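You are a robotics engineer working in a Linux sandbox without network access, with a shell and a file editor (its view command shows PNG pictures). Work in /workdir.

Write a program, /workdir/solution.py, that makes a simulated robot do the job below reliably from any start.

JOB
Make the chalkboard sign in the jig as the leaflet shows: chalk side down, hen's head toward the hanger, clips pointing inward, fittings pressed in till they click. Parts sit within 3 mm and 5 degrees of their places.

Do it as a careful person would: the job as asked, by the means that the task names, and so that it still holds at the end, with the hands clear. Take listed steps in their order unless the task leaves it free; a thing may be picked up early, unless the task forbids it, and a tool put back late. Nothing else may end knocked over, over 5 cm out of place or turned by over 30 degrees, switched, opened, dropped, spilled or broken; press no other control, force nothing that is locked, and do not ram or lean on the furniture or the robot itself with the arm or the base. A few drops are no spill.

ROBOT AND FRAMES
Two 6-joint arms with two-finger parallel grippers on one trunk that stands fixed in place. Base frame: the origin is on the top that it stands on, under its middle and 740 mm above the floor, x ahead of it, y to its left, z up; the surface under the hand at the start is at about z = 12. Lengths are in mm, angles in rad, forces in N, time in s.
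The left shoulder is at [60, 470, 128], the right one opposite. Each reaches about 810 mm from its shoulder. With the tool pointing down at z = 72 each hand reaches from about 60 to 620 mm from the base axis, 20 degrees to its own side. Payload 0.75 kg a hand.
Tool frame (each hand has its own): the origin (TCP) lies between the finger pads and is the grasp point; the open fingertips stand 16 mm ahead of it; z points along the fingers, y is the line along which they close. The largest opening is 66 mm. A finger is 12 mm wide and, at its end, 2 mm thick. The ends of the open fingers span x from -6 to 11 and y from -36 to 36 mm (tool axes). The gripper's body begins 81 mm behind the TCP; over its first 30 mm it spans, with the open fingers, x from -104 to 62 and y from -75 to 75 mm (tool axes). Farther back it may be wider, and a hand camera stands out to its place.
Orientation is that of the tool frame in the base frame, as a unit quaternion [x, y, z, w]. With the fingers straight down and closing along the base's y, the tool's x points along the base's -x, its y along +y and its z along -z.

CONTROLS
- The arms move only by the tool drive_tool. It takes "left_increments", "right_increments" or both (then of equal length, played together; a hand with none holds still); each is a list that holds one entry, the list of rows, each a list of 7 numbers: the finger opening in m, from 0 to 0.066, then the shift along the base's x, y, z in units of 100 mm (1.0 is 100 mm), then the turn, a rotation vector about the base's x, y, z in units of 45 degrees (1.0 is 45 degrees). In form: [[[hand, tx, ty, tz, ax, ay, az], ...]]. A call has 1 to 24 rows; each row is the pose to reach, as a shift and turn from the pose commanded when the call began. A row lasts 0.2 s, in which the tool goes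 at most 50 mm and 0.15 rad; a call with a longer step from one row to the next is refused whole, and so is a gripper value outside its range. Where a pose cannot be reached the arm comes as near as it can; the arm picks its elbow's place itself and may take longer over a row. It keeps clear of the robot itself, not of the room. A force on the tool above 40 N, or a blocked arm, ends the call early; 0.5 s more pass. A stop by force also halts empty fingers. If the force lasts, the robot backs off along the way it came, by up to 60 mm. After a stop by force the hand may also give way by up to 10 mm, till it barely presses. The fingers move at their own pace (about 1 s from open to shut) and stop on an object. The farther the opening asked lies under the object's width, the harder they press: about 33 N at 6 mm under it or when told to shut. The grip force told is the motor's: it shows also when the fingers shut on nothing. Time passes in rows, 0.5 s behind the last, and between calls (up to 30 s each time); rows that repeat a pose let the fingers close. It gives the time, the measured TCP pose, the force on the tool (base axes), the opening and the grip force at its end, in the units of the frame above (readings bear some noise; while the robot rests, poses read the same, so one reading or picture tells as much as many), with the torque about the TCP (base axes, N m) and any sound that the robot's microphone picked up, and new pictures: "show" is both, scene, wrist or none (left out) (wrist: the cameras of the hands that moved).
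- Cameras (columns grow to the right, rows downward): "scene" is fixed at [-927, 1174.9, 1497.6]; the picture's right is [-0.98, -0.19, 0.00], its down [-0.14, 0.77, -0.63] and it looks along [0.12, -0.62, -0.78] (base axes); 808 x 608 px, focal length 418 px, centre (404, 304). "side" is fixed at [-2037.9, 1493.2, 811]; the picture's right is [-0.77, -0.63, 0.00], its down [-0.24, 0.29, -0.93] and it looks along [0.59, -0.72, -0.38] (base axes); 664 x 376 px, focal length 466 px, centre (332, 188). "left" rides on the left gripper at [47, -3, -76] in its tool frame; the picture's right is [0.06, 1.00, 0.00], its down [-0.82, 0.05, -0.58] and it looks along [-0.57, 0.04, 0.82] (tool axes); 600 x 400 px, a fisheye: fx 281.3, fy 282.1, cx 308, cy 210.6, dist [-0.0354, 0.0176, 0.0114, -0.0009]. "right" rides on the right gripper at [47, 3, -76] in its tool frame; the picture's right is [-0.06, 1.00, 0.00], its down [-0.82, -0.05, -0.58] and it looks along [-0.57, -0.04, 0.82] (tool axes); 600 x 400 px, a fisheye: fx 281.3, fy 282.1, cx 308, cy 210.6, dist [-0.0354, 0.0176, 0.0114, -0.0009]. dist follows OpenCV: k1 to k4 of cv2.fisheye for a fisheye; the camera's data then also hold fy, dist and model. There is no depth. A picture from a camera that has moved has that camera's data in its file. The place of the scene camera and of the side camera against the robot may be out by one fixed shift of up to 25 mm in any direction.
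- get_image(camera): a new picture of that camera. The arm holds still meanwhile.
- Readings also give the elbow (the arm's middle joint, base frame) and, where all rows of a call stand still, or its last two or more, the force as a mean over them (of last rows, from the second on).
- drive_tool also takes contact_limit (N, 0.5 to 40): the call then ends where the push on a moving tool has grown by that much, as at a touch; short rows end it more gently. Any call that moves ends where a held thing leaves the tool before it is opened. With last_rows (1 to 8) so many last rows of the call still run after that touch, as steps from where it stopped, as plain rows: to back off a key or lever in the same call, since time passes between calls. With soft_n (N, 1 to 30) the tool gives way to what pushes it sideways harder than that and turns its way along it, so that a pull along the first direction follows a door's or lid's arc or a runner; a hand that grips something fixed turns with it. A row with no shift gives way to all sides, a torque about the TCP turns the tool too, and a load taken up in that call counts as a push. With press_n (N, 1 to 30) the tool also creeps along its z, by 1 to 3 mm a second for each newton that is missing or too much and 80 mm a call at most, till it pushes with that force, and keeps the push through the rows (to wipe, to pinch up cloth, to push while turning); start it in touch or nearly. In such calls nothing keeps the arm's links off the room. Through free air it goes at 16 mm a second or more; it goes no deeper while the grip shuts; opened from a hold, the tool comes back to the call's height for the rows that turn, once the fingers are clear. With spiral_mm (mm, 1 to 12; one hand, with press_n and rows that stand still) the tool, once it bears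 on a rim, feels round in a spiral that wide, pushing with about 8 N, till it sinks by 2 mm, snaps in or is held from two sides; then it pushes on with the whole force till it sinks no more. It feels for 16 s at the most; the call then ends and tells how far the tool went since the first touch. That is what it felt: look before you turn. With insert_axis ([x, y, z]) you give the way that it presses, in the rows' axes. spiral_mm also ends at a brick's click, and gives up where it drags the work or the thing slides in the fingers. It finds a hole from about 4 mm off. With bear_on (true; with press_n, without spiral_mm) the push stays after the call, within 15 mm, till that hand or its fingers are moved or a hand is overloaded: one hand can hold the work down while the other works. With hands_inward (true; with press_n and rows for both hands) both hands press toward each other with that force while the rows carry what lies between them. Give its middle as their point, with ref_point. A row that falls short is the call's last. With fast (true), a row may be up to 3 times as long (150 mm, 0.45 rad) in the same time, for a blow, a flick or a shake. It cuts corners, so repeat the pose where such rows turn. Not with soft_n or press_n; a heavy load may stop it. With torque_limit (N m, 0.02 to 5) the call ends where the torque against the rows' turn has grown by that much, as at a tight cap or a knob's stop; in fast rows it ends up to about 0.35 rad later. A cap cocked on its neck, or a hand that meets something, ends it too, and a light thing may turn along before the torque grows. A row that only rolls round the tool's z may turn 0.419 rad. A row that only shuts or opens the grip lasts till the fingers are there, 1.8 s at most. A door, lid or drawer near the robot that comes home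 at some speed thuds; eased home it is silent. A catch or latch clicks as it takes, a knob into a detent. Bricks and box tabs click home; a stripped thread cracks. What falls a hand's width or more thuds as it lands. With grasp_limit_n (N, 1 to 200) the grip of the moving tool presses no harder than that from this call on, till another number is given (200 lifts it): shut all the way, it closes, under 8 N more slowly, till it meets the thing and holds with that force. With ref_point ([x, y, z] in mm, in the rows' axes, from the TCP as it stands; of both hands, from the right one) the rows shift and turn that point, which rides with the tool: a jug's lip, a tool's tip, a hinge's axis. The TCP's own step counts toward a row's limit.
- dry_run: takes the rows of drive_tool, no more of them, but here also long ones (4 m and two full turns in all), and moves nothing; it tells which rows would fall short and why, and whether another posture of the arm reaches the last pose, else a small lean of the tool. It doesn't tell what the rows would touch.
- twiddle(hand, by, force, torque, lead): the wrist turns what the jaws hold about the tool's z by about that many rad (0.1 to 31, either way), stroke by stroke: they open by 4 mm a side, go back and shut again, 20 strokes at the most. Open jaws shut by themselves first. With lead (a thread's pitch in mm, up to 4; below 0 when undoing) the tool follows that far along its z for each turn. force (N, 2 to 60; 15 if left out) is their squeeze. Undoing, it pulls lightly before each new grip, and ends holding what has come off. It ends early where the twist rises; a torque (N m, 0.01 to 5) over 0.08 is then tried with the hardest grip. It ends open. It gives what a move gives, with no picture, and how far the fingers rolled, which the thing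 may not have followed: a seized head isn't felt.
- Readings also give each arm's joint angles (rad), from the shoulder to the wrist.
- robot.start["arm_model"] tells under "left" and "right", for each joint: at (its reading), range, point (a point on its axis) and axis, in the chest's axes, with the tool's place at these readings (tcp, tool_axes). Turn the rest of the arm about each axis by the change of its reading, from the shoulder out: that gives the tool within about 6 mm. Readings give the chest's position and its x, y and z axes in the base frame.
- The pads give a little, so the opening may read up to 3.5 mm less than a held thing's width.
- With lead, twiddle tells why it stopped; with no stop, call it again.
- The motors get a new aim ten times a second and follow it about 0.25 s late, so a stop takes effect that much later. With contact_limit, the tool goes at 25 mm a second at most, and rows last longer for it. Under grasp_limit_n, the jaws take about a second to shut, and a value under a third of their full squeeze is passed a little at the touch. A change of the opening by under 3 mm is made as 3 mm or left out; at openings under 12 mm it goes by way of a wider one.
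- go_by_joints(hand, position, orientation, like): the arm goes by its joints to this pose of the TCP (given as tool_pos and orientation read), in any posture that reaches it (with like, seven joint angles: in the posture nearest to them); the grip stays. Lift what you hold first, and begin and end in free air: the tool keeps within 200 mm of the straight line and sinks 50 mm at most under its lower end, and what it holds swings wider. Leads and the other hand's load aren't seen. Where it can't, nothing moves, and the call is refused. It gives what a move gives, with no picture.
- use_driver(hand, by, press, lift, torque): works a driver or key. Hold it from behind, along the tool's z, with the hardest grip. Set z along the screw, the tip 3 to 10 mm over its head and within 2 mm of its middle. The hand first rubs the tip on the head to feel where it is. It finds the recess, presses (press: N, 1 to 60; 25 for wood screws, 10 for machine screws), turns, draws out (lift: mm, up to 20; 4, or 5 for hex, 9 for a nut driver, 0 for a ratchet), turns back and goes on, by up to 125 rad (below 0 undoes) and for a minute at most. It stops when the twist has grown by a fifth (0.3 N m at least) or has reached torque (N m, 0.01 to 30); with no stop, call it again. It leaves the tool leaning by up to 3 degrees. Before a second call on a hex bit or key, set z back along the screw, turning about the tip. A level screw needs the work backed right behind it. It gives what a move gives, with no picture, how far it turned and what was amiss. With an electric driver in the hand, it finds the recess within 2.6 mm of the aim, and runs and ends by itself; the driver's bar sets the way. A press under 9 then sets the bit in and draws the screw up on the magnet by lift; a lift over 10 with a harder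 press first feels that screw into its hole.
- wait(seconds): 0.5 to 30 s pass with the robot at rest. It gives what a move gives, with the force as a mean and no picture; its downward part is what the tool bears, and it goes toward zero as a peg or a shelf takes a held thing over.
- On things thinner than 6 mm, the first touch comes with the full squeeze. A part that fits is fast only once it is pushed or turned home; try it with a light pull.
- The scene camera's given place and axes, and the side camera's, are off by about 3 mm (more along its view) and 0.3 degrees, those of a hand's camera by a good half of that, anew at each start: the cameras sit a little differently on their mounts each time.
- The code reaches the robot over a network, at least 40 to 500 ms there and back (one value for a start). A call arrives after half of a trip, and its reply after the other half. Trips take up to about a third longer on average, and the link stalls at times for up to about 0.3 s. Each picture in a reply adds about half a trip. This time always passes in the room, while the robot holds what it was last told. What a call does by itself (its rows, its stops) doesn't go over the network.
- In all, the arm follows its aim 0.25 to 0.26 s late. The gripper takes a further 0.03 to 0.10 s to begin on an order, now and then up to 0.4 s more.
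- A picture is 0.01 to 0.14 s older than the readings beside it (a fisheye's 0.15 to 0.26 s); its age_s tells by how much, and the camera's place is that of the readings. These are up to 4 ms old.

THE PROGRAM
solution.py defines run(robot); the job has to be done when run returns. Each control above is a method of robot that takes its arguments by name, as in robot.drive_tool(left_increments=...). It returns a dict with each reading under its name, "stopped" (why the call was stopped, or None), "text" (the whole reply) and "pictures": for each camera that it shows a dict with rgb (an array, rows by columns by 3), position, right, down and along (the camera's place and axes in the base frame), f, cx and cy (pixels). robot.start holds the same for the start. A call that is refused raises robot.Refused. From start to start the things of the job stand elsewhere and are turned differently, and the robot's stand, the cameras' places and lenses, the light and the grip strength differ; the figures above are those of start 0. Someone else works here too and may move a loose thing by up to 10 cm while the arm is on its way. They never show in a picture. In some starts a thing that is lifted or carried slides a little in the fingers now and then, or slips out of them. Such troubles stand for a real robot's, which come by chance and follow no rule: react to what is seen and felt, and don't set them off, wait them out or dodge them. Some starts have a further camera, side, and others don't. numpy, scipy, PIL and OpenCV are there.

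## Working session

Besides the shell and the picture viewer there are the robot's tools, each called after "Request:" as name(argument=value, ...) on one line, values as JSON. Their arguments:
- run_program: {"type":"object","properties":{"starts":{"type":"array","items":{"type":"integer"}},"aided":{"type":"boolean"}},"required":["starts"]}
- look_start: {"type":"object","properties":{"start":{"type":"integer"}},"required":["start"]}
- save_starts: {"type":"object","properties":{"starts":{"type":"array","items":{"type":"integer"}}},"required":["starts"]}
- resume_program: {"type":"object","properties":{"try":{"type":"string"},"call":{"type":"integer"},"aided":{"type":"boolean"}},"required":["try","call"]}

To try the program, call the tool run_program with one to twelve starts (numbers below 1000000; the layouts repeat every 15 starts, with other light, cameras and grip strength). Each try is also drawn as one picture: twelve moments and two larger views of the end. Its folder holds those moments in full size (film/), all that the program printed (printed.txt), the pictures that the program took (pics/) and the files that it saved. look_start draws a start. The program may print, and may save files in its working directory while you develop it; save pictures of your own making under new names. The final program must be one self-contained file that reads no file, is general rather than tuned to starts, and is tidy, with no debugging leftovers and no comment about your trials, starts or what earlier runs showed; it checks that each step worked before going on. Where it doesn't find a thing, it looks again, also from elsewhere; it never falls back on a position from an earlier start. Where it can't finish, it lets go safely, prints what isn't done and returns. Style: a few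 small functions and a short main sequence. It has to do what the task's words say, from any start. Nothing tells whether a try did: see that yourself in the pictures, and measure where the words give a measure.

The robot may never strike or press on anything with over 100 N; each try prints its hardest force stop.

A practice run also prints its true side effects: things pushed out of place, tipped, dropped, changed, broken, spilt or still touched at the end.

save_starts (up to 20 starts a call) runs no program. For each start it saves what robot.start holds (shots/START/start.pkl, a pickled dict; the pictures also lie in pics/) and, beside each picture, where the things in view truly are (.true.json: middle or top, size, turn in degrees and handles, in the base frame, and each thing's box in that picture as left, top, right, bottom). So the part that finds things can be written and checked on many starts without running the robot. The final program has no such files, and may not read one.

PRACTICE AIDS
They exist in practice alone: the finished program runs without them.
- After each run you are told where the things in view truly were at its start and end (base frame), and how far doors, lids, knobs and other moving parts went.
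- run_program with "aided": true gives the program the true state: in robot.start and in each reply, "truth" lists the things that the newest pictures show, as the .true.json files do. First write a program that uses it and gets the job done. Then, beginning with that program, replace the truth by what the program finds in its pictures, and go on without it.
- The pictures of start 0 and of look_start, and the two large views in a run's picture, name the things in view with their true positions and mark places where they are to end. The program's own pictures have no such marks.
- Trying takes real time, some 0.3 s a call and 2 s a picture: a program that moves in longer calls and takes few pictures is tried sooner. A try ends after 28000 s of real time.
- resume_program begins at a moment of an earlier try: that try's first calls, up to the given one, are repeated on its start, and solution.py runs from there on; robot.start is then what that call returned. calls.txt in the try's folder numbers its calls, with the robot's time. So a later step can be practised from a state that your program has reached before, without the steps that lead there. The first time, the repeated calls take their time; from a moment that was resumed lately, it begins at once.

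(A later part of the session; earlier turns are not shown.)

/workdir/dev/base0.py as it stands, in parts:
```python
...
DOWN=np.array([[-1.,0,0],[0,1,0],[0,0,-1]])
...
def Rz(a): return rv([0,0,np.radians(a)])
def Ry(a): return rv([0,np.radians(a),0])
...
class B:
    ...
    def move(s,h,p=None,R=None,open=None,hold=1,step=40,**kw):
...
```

Request:
run_program(starts=[0], aided=true)

```text
start 0: the program ran to its end; ended at 24 s after 20 calls; force stops 0; side effects: none; picture: runs/002_start0/film.png
truly, at the start (base frame, mm): long rail middle [203.0, 437.0, 11.0], turned 91.0 degrees; short rail middle [560.0, 490.0, 11.0], turned -105.0 degrees; long rail middle [345.0, 469.0, 11.0], turned -78.0 degrees; hanger rail middle [465.0, 405.0, 11.0], turned -87.0 degrees; hen chalkboard middle [475.0, -185.0, 78.0], turned -90.0 degrees; bow tie joiner middle [168.0, 118.0, 11.0], turned 172.0 degrees; bow tie joiner middle [201.0, -307.0, 11.0], turned 153.0 degrees; bow tie joiner middle [102.0, -245.0, 11.0], turned 71.0 degrees; bow tie joiner middle [393.0, -370.0, 11.0], turned 75.0 degrees; retaining clip middle [170.0, -176.0, 7.0], turned 88.0 degrees; retaining clip middle [427.0, -246.0, 7.0], turned -25.0 degrees; retaining clip middle [425.0, -169.0, 7.0], turned -53.0 degrees; retaining clip middle [600.0, -115.0, 7.0], turned 79.0 degrees; picture hanger middle [491.0, -48.0, 11.0], turned -172.0 degrees; leaflet middle [634.0, 130.0, 133.0], turned -90.0 degrees; orange pumpkin slat middle [305.0, -413.0, 78.0], turned 0.0 degrees
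truly, at the end (base frame, mm): long rail middle [203.0, 437.0, 11.0], turned 91.0 degrees; short rail middle [560.0, 490.0, 11.0], turned -105.0 degrees; long rail middle [345.0, 469.0, 11.0], turned -78.0 degrees; hanger rail middle [465.0, 405.0, 11.0], turned -87.0 degrees; hen chalkboard middle [475.0, -185.0, 78.0], turned -90.0 degrees; bow tie joiner middle [168.0, 118.0, 11.0], turned 172.0 degrees; bow tie joiner middle [201.0, -307.0, 11.0], turned 153.0 degrees; bow tie joiner middle [102.0, -245.0, 11.0], turned 71.0 degrees; bow tie joiner middle [393.0, -370.0, 11.0], turned 75.0 degrees; retaining clip middle [170.0, -176.0, 7.0], turned 88.0 degrees; retaining clip middle [427.0, -246.0, 7.0], turned -25.0 degrees; retaining clip middle [425.0, -169.0, 7.0], turned -53.0 degrees; retaining clip middle [600.0, -115.0, 7.0], turned 79.0 degrees; picture hanger middle [491.0, -48.0, 11.0], turned -172.0 degrees; leaflet middle [634.0, 130.0, 133.0], turned -90.0 degrees; orange pumpkin slat middle [305.0, -413.0, 78.0], turned 0.0 degrees
t', 'right_gripper_width', 'right_gripper_force', 'right_joint angles', 'right_elbow', "left joints allow a turn about the tool's z of", 'chest position', 'chest axes', 'truth', 'pictures'])
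dict_keys(['stopped', 'text', 'taken', 'truth', 'pictures']) taken
[{'name': 'long rail', 'centre': [203.0, 437.0, 11.0], 'size': [269.0, 38.0, 22.0], 'yaw': 91.0, 'tilt': 0, 'foot_top_z': [0.0, 22.0]}, {'name': 'short rail', 'centre': [560.0, 490.0, 11.0], 'size': [209.0, 38.0, 22.0], 'yaw': -105.0, 'tilt': 0, 'foot_top_z': [0.0, 22.0]}, {'name': 'long rail', 'centre': [345.0, 469.0, 11.0], 'size': [269.0, 38.0, 22.0], 'yaw': -78.0, 'tilt': 0, 'foot_top_z': [0.0, 22.0]}, {'name': 'hanger rail', 'centre': [465.0, 405.0, 11.0], 'size': [209.0, 38.0, 22.0], 'yaw': -87.0, 'tilt': 0, 'foot_top_z': [0.0, 22.0]}, {'name': 'hen chalkboard', 'centre': [475.0, -185.0, 78.0], 'size': [204.0, 144.0, 4.0], 'yaw': -90.0, 'tilt': 90, 'foot_top_z': [6.0, 150.0]}, {'name': 'bow tie joiner', 'centre': [168.0, 118.0, 11.0], 'size': [39.0, 39.0, 21.0], 'yaw': 172.0, 'tilt': 0, 'foot_top_z': [0.0, 21.0]}, {'name': 'bow tie joiner', 'centre': [201.0, -307.0, 11.0], 'size': [39.0, 39.0, 21.0], 'yaw': 153.0, 'tilt': 0, 'foot_top_z': [0.0, 21.0]}, {'name': 'bow tie joiner', 'centre': [102.0, -245.0, 11.0], 'size': [39.0, 39.0, 21.0], 'yaw': 71.0, 'tilt': 0, 'foot_top_z': [0.0, 21.0]}, {'name': 'bow tie joiner', 'centre': [393.0, -370.0, 11.0], 'size': [39.0, 39.0, 21.0], 'yaw': 75.0, 'tilt': 0, 'foot_top_z': [0.0, 21.0]}, {'name': 'retaining clip', 'centre': [170.0, -176.0, 7.0], 'size': [14.0, 32.0, 23.0], 'yaw': 88.0, 'tilt': 90, 'foot_top_z': [0.0, 14.0]}, {'name': 'retaining clip', 'centre': [425.0, -169.0, 7.0], 'size': [14.0, 32.0, 23.0], 'yaw': -53.0, 'tilt': 90, 'foot_top_z': [0.0, 14.0]}, {'name': 'retaining clip', 'centre': [600.0, -115.0, 7.0], 'size': [14.0, 32.0, 23.0], 'yaw': 79.0, 'tilt': 90, 'foot_top_z': [0.0, 14.0]}, {'name': 'picture hanger', 'centre': [491.0, -48.0, 11.0], 'size':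 [55.0, 13.0, 21.0], 'yaw': -172.0, 'tilt': 0, 'foot_top_z': [0.0, 21.0]}, {'name': 'leaflet', 'centre': [634.0, 130.0, 133.0], 'size': [420.0, 193.0, 265.0], 'yaw': -90.0, 'tilt': 0, 'foot_top_z': [0.0, 265.0]}, {'name': 'orange pumpkin slat', 'centre': [305.0, -413.0, 78.0], 'size': [82.0, 6.0, 141.0], 'yaw': 0.0, 'tilt': 0, 'foot_top_z': [7.0, 148.0]}, {'name': 'cream pumpkin slat', 'centre': [305.0, -454.0, 78.0], 'size': [82.0, 6.0, 141.0], 'yaw': 0.0, 'tilt': 0, 'foot_top_z': [7.0, 148.0]}]
```

```bash
cd /workdir; ls runs/002_start0 runs/002_start0/*/; head -c 2500 runs/002_start0/printed.txt; head -5 runs/002_start0/calls.txt | cut -c1-300
```

```text
runs/002_start0:
calls.txt
film
film.png
pics
printed.txt
solution.py

runs/002_start0/film/:
00_0s.png
01_0s.png
02_5s.png
03_5s.png
04_12s.png
05_12s.png
06_19s.png
07_19s.png
08_24s.png
09_24s.png
10_24s.png
11_24s.png

runs/002_start0/pics/:
000_left.json
000_left.png
000_right.json
000_right.png
000_scene.json
000_scene.png
000_side.json
000_side.png
003_left.json
003_left.png
006_left.json
006_left.png
008_left.json
008_left.png
011_left.json
011_left.png
013_left.json
013_left.png
015_left.json
015_left.png
018_left.json
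018_left.png
020_left.json
020_left.png
022_left.json
022_left.png
023_scene.json
023_scene.png
/workdir/runs/002_start0 ['.link', 'solution.py', 'printed.txt', 'pics'] True 2 3.13.15 (main, Aug  5 2026, 12:25:43) [GCC 15.3.0]
['Refused', 'start']
time: 22.9
left_tool_pos: [539.5, 1.1, 164.1]
left_orientation: [0.001, 0.924, 0.005, 0.383]
left_contact_force: [-2.6, 3.1, 0.4]
left_moment: [-0.1, -0.19, -0.07]
left_gripper_width: 66.1
left_gripper_force: 0.1
left_joint angles: [0.948, 1.061, 0.0, 0.23, -0.632, 1.374, 0.916]
left_elbow: [230.0, 234.0, 222.2]
left hand out of reach, approached as far as the arm can: row 1 (row 1: the arm is stretched; short by 36.0 mm and 0.0 rad)
right_tool_pos: [248.0, -248.6, 302.8]
right_orientation: [-0.001, 1.0, -0.005, -0.004]
right_contact_force: [2.0, 1.9, 1.3]
right_moment: [-0.09, -0.01, 0.0]
right_gripper_width: 66.1
right_gripper_force: 0.0
right_joint angles: [0.866, -0.192, 0.0, 1.532, 0.002, 1.815, 0.864]
right_elbow: [61.0, -468.9, 433.9]
left joints allow a turn about the tool's z of: [4.014, -2.094]
chest position: [0.2, 0.1, 127.8]
chest axes: [[1.0, 0.0, 0.0], [0.0, 1.0, 0.0], [0.0, 0.0, 1.0]]
dict_keys(['stopped', 'text', 'time', 'left_tool_pos', 'left_orientation', 'left_contact_force', 'left_moment', 'left_gripper_width', 'left_gripper_force', 'left_joint angles', 'left_elbow', 'left hand out of reach, approached as far as the arm can', 'right_tool_pos', 'right_orientation', 'right_contact_force', 'right_moment', 'right_gripper_width', 'right_gripper_force', 'right_joint angles', 'right_elbow', "left joints allow a turn about the tool's z of", 'chest position', 'chest axes', 'truth', 'pictures'])
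dict_keys(['stopped', 'text', 'taken', 'truth', 'pictures']) taken
[{'name': 'long rail', 'centre': [203.0, 437.0, 11.0], 'size': [269.0, 38.0, 22.0], 'yaw': 91.0, 'tilt': 0, 'foot_top_z': [0.0, 22.0]}, {'name': 'short rail', 'centre': [560.0, 490.0, 11.0], 'size': [209.0, 38.0, 22.0], 'yaw': -105.0, 'tilt': 0, 'foot_top_z': [0.0, 22.0]}, {'name': 'long rail', 'centre': [345.0, 469.0, 11.0], 'size': [269.0, 38.0, 22.0], 'yaw': -78.0, 'tilt': 0, 'foot_top_z': [0.0, 22.0]}, {'name': 'hanger rail', 'centre': [465.0, 405.0, 11.0], 'size': [209.0, 38.0, 22.0], 'yaw': -87.0, 'tilt': 0, 'foot_top_z': [0.0, 22.0]}, {'name': 'hen chalkboard', 'centre': [475.0, -185.0, 78.0], 'size': [204.0, 144.0, 4.0], 'yaw': -90.0, 'tilt': 90, 'foot_top_z': [6.0, 150.0]}, {'name': 'bow tie joiner', 'centre': [168.0, 118.0, 11.0], 'size': [39.0, 39.0, 21.0], 'yaw': 172.0, 'tilt': 0, 'foot_top_z': [0.0, 21.0]}, {'name': 'bow tie j1 2.3 s drive_tool
2 4.8 s drive_tool
3 5.2 s get_image
4 7.0 s drive_tool
5 7.4 s get_image
```

View /workdir/runs/002_start0/film.png

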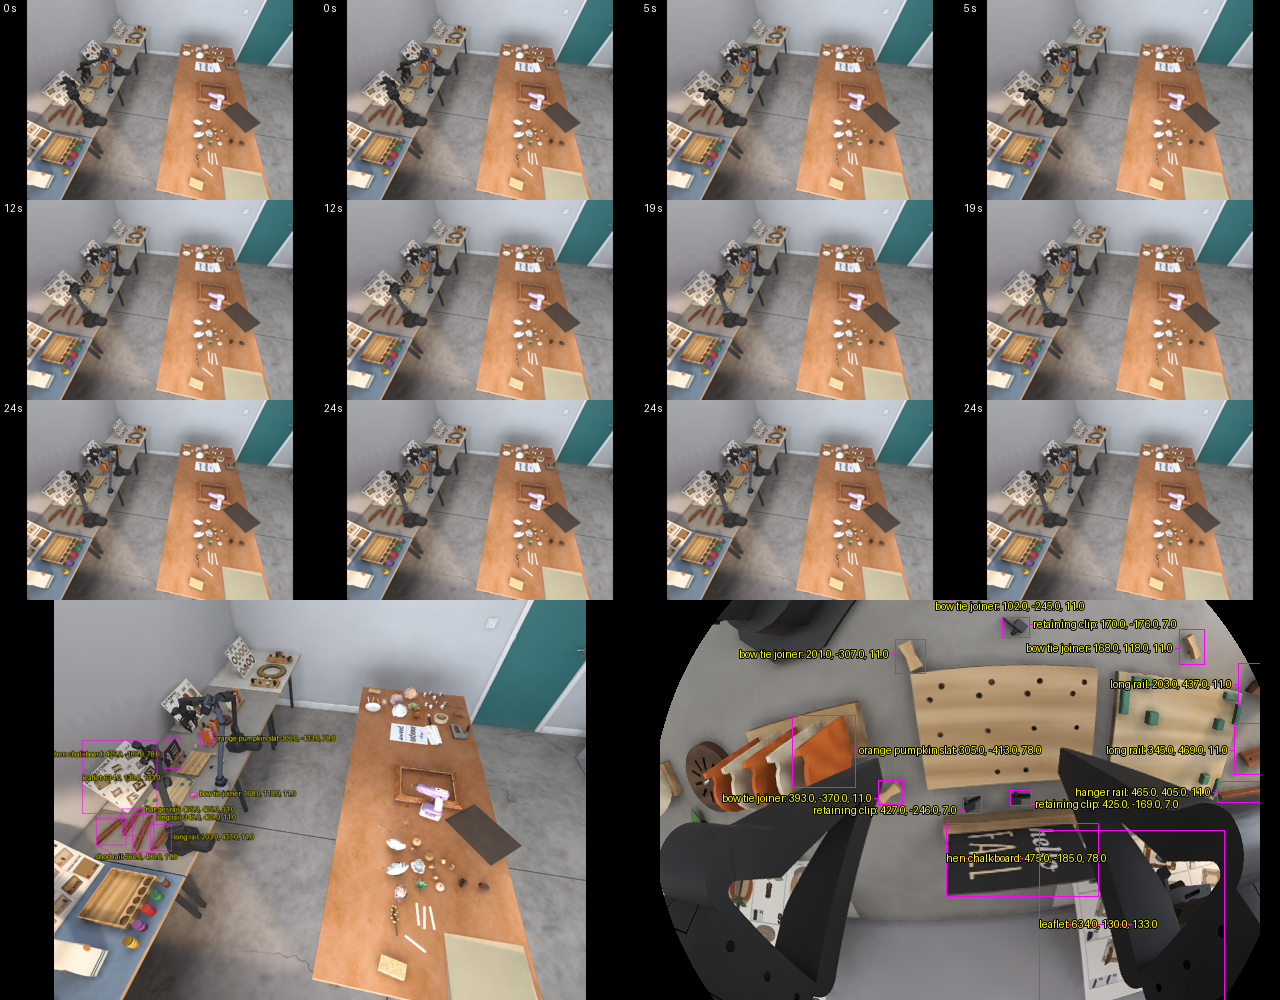

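```bash
cd /workdir; cat > dev/mont.py <<'E'
import sys
from PIL import Image, ImageDraw
def mont(files,out,cols=3,scale=1.0,rot=180,crop=None):
    ims=[]
    for f in files:
        im=Image.open(f).convert('RGB')
        if crop: im=im.crop(crop)
        im=im.rotate(rot); im=im.resize((int(im.width*scale),int(im.height*scale)),Image.BICUBIC)
        ImageDraw.Draw(im).text((3,3),f.split('/')[-1],fill=(255,255,0)); ims.append(im)
    w,h=ims[0].size; rows=(len(ims)+cols-1)//cols
    M=Image.new('RGB',(w*cols,h*rows))
    for i,im in enumerate(ims): M.paste(im,((i%cols)*w,(i//cols)*h))
    M.save(out)
if __name__=='__main__':
    import argparse
    p=argparse.ArgumentParser(); p.add_argument('f',nargs='+'); p.add_argument('-o',default='v/a.png'); p.add_argument('-c',type=int,default=3); p.add_argument('-s',type=float,default=1); p.add_argument('-r',type=int,default=180); p.add_argument('-k',default=None)
    a=p.parse_args(); mont(a.f,a.o,a.c,a.s,a.r,tuple(map(int,a.k.split(','))) if a.k else None)
E
python3 dev/mont.py runs/002_start0/pics/0{03,06,08,11,13,15,18,20,22}_left.png
```

```text
(no output)
```

View /workdir/v/a.png

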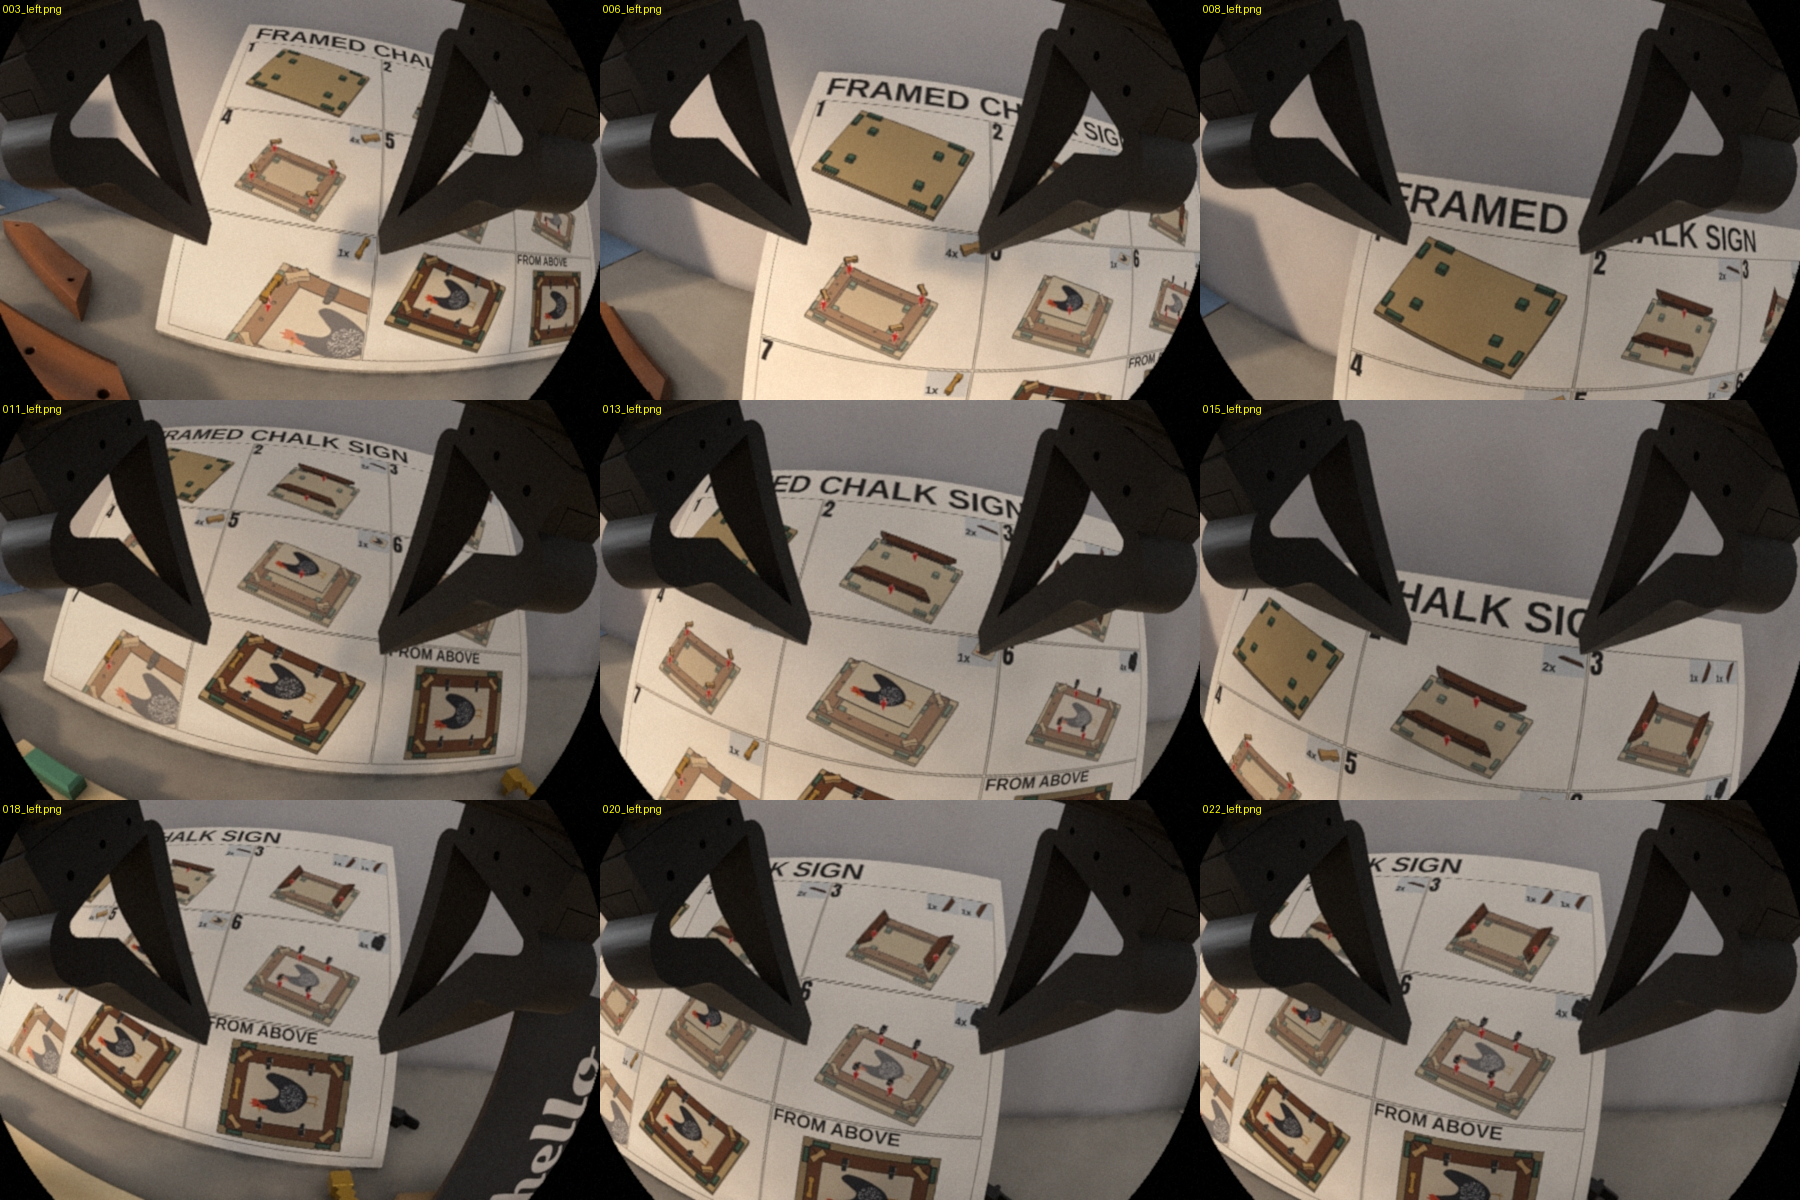

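```bash
cd /workdir; python3 -c "
from PIL import Image
a=Image.open('runs/002_start0/pics/018_left.png').rotate(180).crop((200,220,380,370)).resize((900,750),Image.LANCZOS)
b=Image.open('runs/002_start0/pics/011_left.png').rotate(180).crop((190,220,370,370)).resize((900,750),Image.LANCZOS)
M=Image.new('RGB',(1800,750));M.paste(a,(0,0));M.paste(b,(900,0));M.save('v/a.png')"
```

```text
(no output)
```

View /workdir/v/a.png

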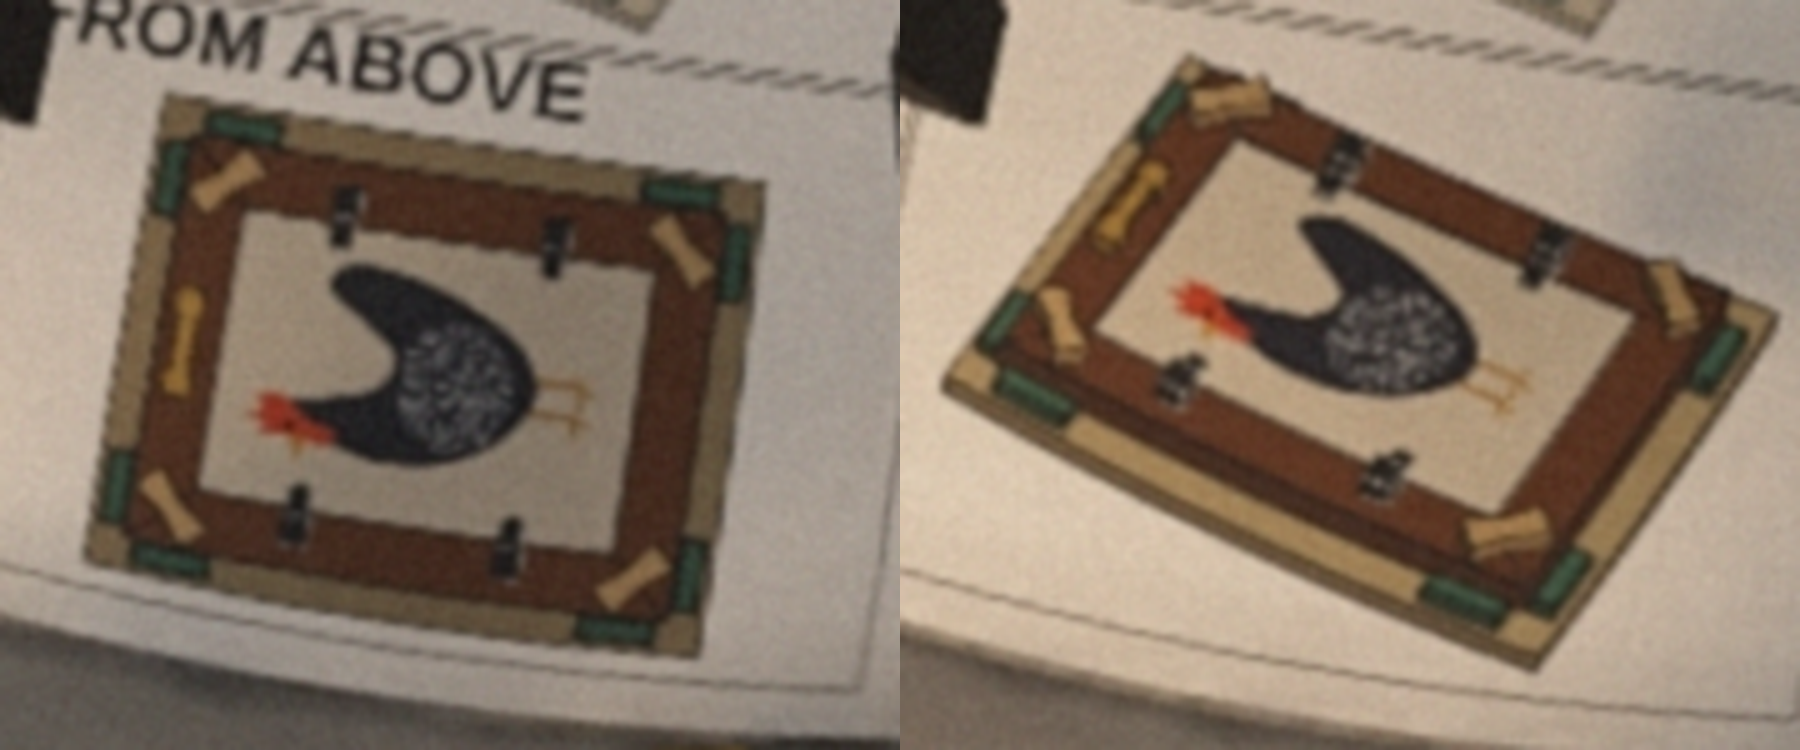

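```bash
cd /workdir; cat dev/base0.py - > solution.py <<'E'
def run(robot):
    b=B(robot)
    def look(h,p,R):
        b.move(h,p,R); b.move(h,p,R,hold=2); robot.get_image(camera=h)
    # clip
    for yaw in (0,60,120,-60):
        look('right',np.array([170,-176,38])+Rz(yaw)@[5,0,0],Rz(yaw)@DOWN)
    b.move('right',[201,-290,90],DOWN)
    for yaw in (0,60,110):
        look('right',np.array([201,-307,48])+Rz(yaw)@[5,0,0],Rz(yaw)@DOWN)
    b.move('right',[250,-200,200],DOWN)
    look('right',[370,-185,160],Ry(0)@DOWN)
    b.move('right',[250,-250,300],DOWN)
    look('left',[400,130,220],DOWN)
    look('left',[270,230,70],DOWN)
    look('left',[470,-35,90],Rz(-45)@DOWN)
    look('left',[480,-38,55],Rz(-45)@Ry(-15)@DOWN)
    b.move('left',[400,100,150],DOWN)
    look('left',[420,430,200],DOWN)
    look('left',[370,460,90],DOWN)
    look('left',[370,370,50],DOWN)
    look('left',[480,405,90],DOWN)
    look('left',[370,350,45],Rz(80)@Ry(-20)@DOWN)
    look('left',[580,490,90],DOWN)
E
```

```text
(no output)
```

Request:
run_program(starts=[0])

```text
start 0: the program ran to its end; ended at 92 s after 61 calls; force stops 0; side effects: none; picture: runs/003_start0/film.png
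truly, at the start (base frame, mm): long rail middle [203.0, 437.0, 11.0], turned 91.0 degrees; short rail middle [560.0, 490.0, 11.0], turned -105.0 degrees; long rail middle [345.0, 469.0, 11.0], turned -78.0 degrees; hanger rail middle [465.0, 405.0, 11.0], turned -87.0 degrees; hen chalkboard middle [475.0, -185.0, 78.0], turned -90.0 degrees; bow tie joiner middle [168.0, 118.0, 11.0], turned 172.0 degrees; bow tie joiner middle [201.0, -307.0, 11.0], turned 153.0 degrees; bow tie joiner middle [102.0, -245.0, 11.0], turned 71.0 degrees; bow tie joiner middle [393.0, -370.0, 11.0], turned 75.0 degrees; retaining clip middle [170.0, -176.0, 7.0], turned 88.0 degrees; retaining clip middle [427.0, -246.0, 7.0], turned -25.0 degrees; retaining clip middle [425.0, -169.0, 7.0], turned -53.0 degrees; retaining clip middle [600.0, -115.0, 7.0], turned 79.0 degrees; picture hanger middle [491.0, -48.0, 11.0], turned -172.0 degrees; leaflet middle [634.0, 130.0, 133.0], turned -90.0 degrees; orange pumpkin slat middle [305.0, -413.0, 78.0], turned 0.0 degrees
truly, at the end (base frame, mm): long rail middle [203.0, 437.0, 11.0], turned 91.0 degrees; short rail middle [560.0, 490.0, 11.0], turned -105.0 degrees; long rail middle [345.0, 469.0, 11.0], turned -78.0 degrees; hanger rail middle [465.0, 405.0, 11.0], turned -87.0 degrees; hen chalkboard middle [475.0, -185.0, 78.0], turned -90.0 degrees; bow tie joiner middle [168.0, 118.0, 11.0], turned 172.0 degrees; bow tie joiner middle [201.0, -307.0, 11.0], turned 153.0 degrees; bow tie joiner middle [102.0, -245.0, 11.0], turned 71.0 degrees; bow tie joiner middle [393.0, -370.0, 11.0], turned 75.0 degrees; retaining clip middle [170.0, -176.0, 7.0], turned 88.0 degrees; retaining clip middle [427.0, -246.0, 7.0], turned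 -25.0 degrees; retaining clip middle [425.0, -169.0, 7.0], turned -53.0 degrees; picture hanger middle [491.0, -48.0, 11.0], turned -172.0 degrees; orange pumpkin slat middle [305.0, -413.0, 78.0], turned 0.0 degrees; cream pumpkin slat middle [305.0, -454.0, 78.0], turned 0.0 degrees; orange pumpkin slat middle [305.0, -495.0, 78.0], turned 0.0 degrees
```

```bash
cd /workdir; F=$(ls runs/003_start0/pics/*.png | grep -v 000_); python3 dev/mont.py $(echo "$F" | head -9) -o v/a.png; python3 dev/mont.py $(echo "$F" | tail -9) -o v/b.png
```

```text
(no output)
```

View /workdir/v/a.png

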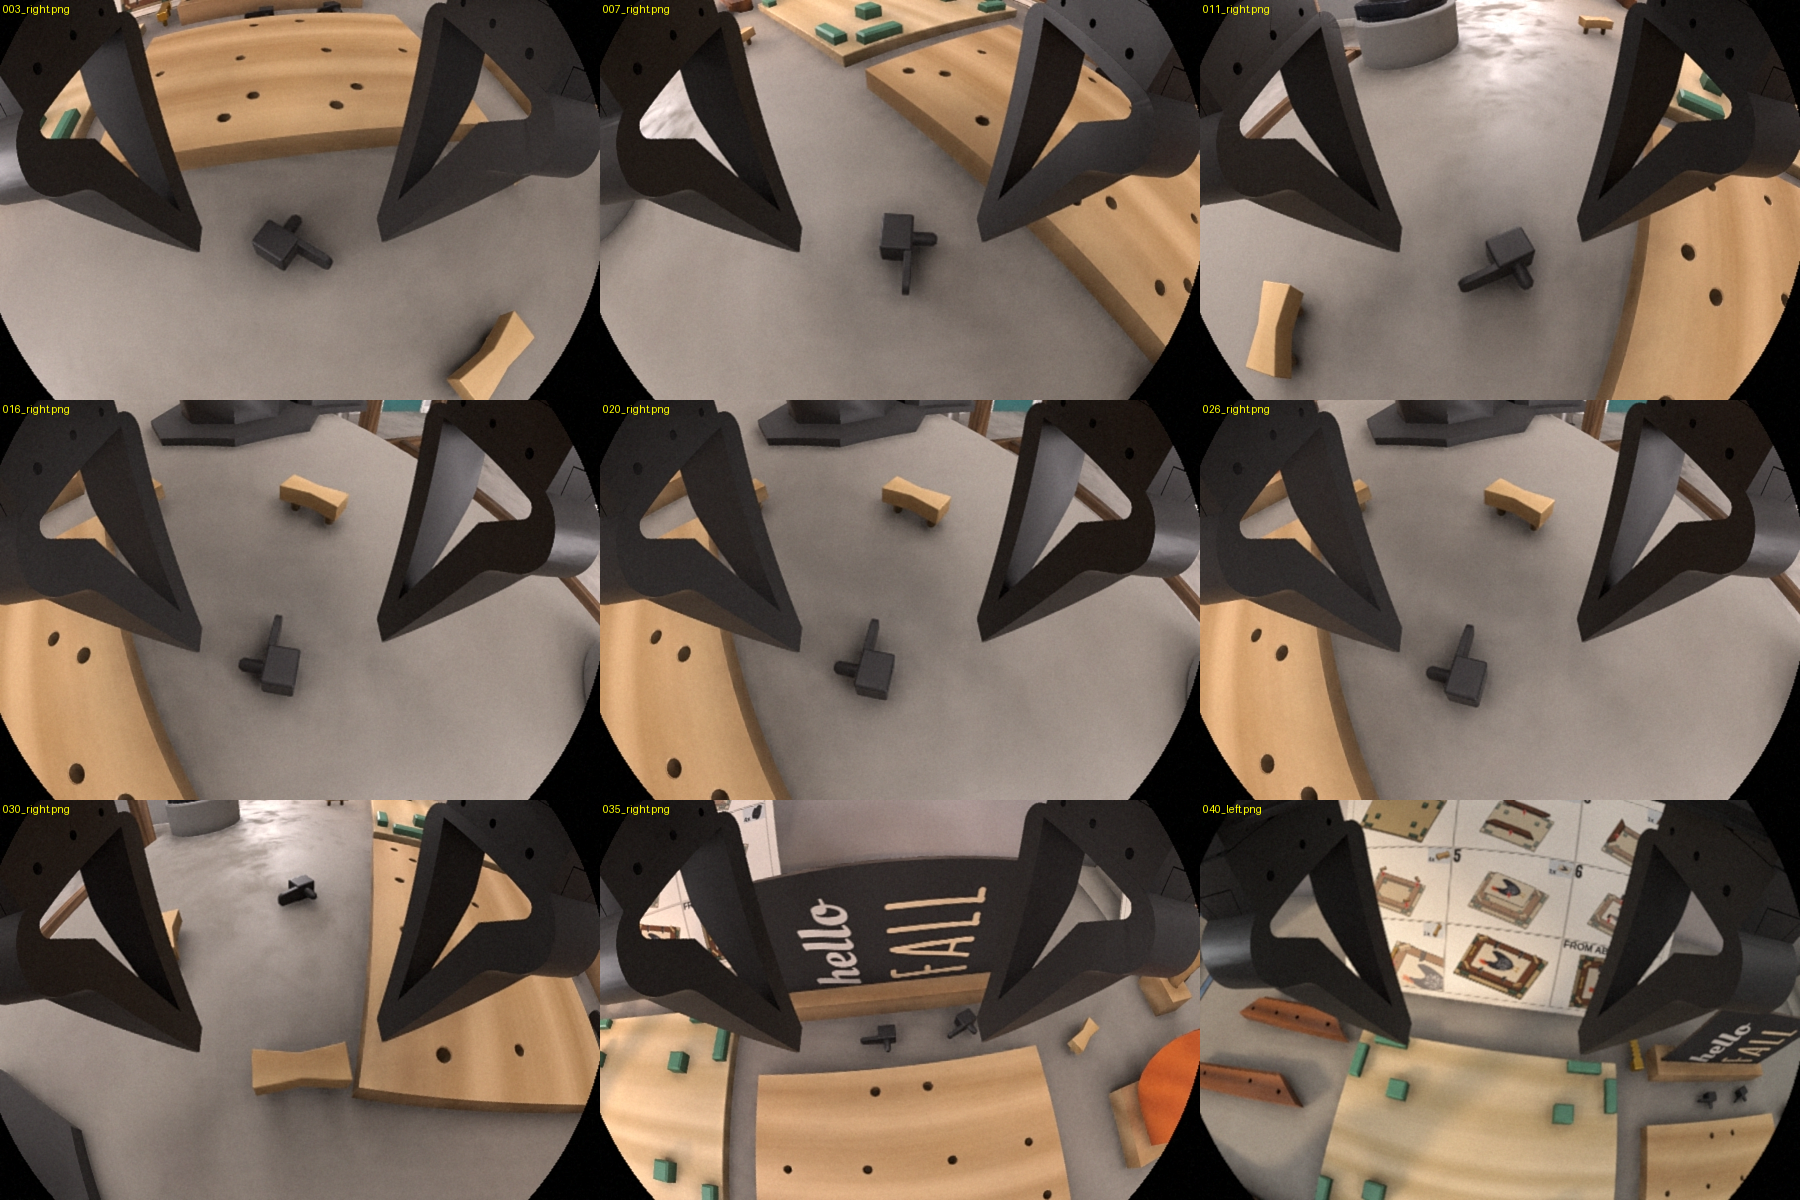

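View /workdir/v/b.png

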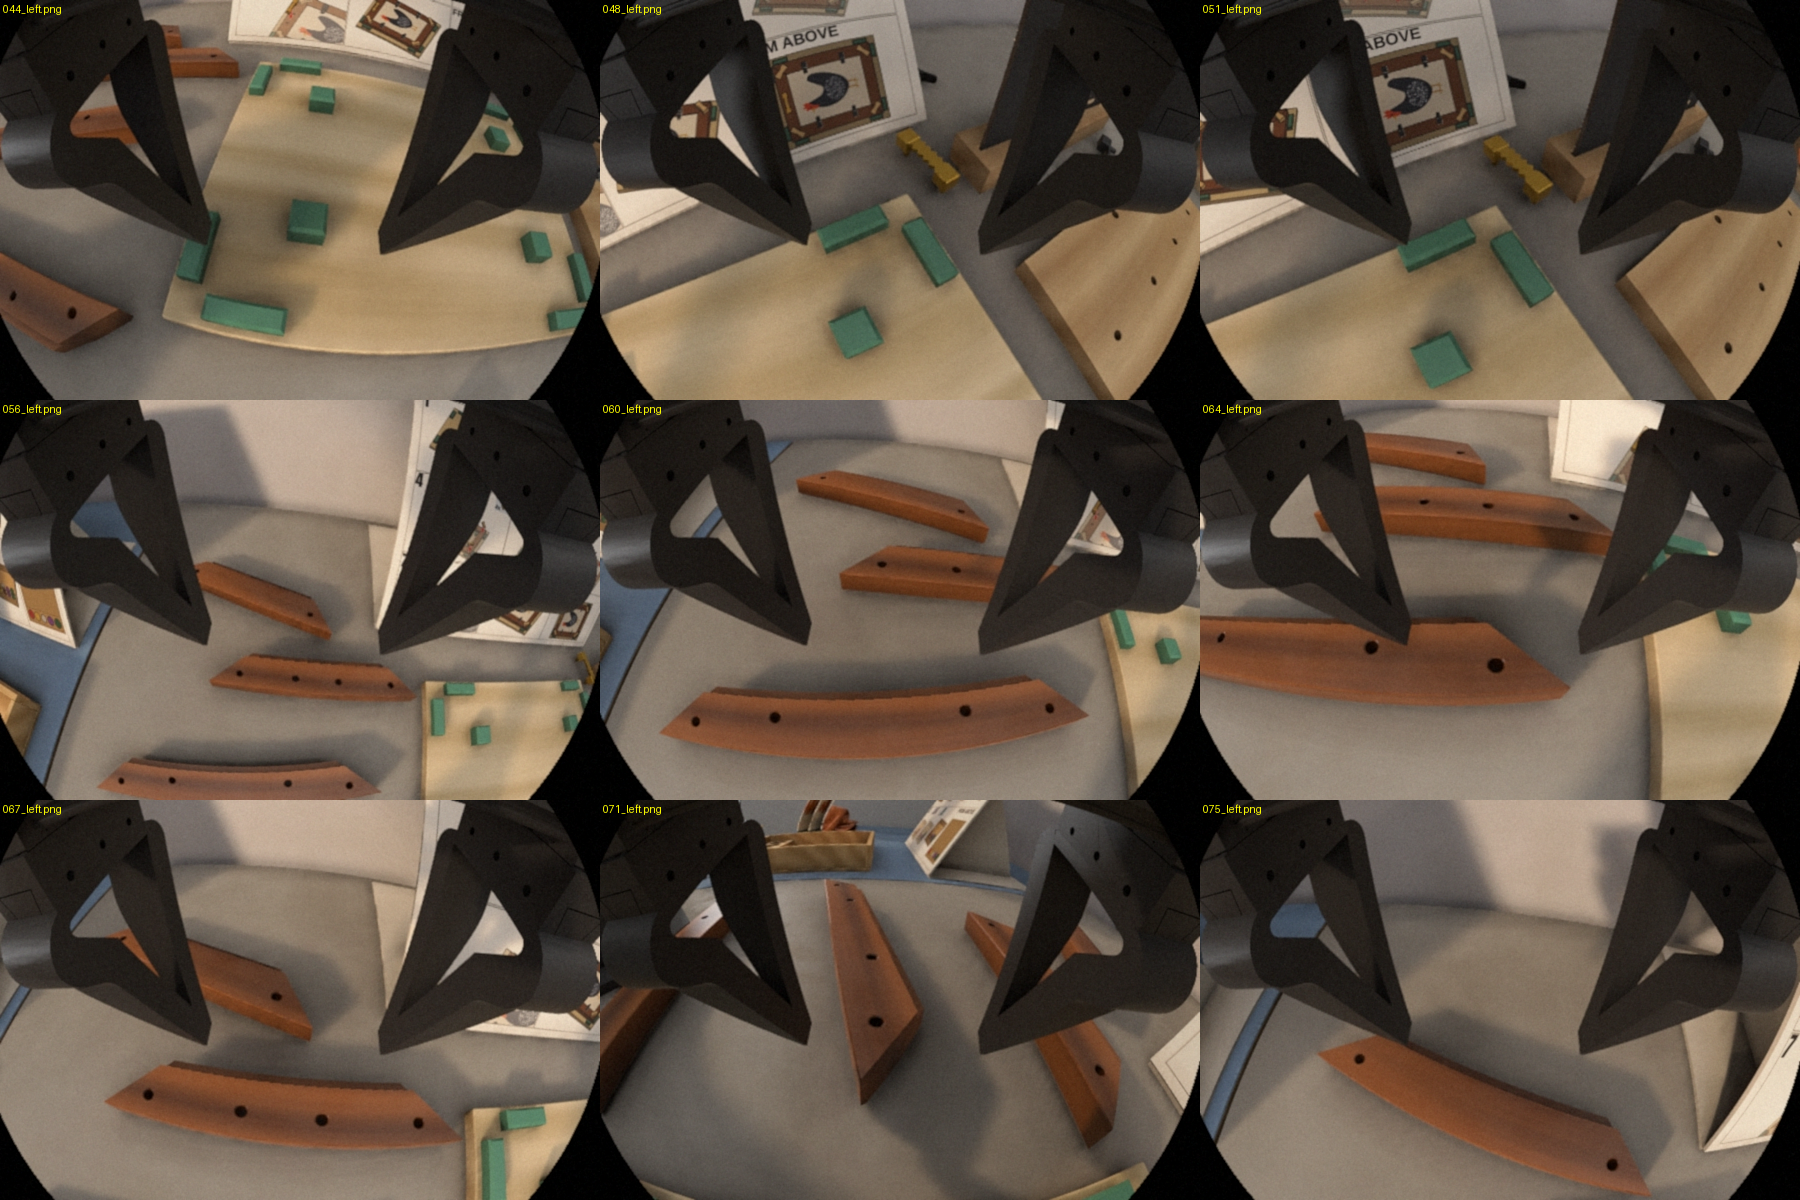

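```bash
cd /workdir; python3 dev/mont.py shots/{1,2,3,4,5,6,7,8,9,10,11,12,13,14,0}/pics/000_right.png -c 4 -s 0.8 -o v/a.png; python3 dev/mont.py shots/{1,2,3,5,8,11}/pics/000_scene.png -c 3 -s 0.7 -r 0 -o v/b.png; grep -v '^{' runs/003_start0/printed.txt | grep -i -E "stop|reach|limit" | cut -c1-300
```

```text
(no output)
```

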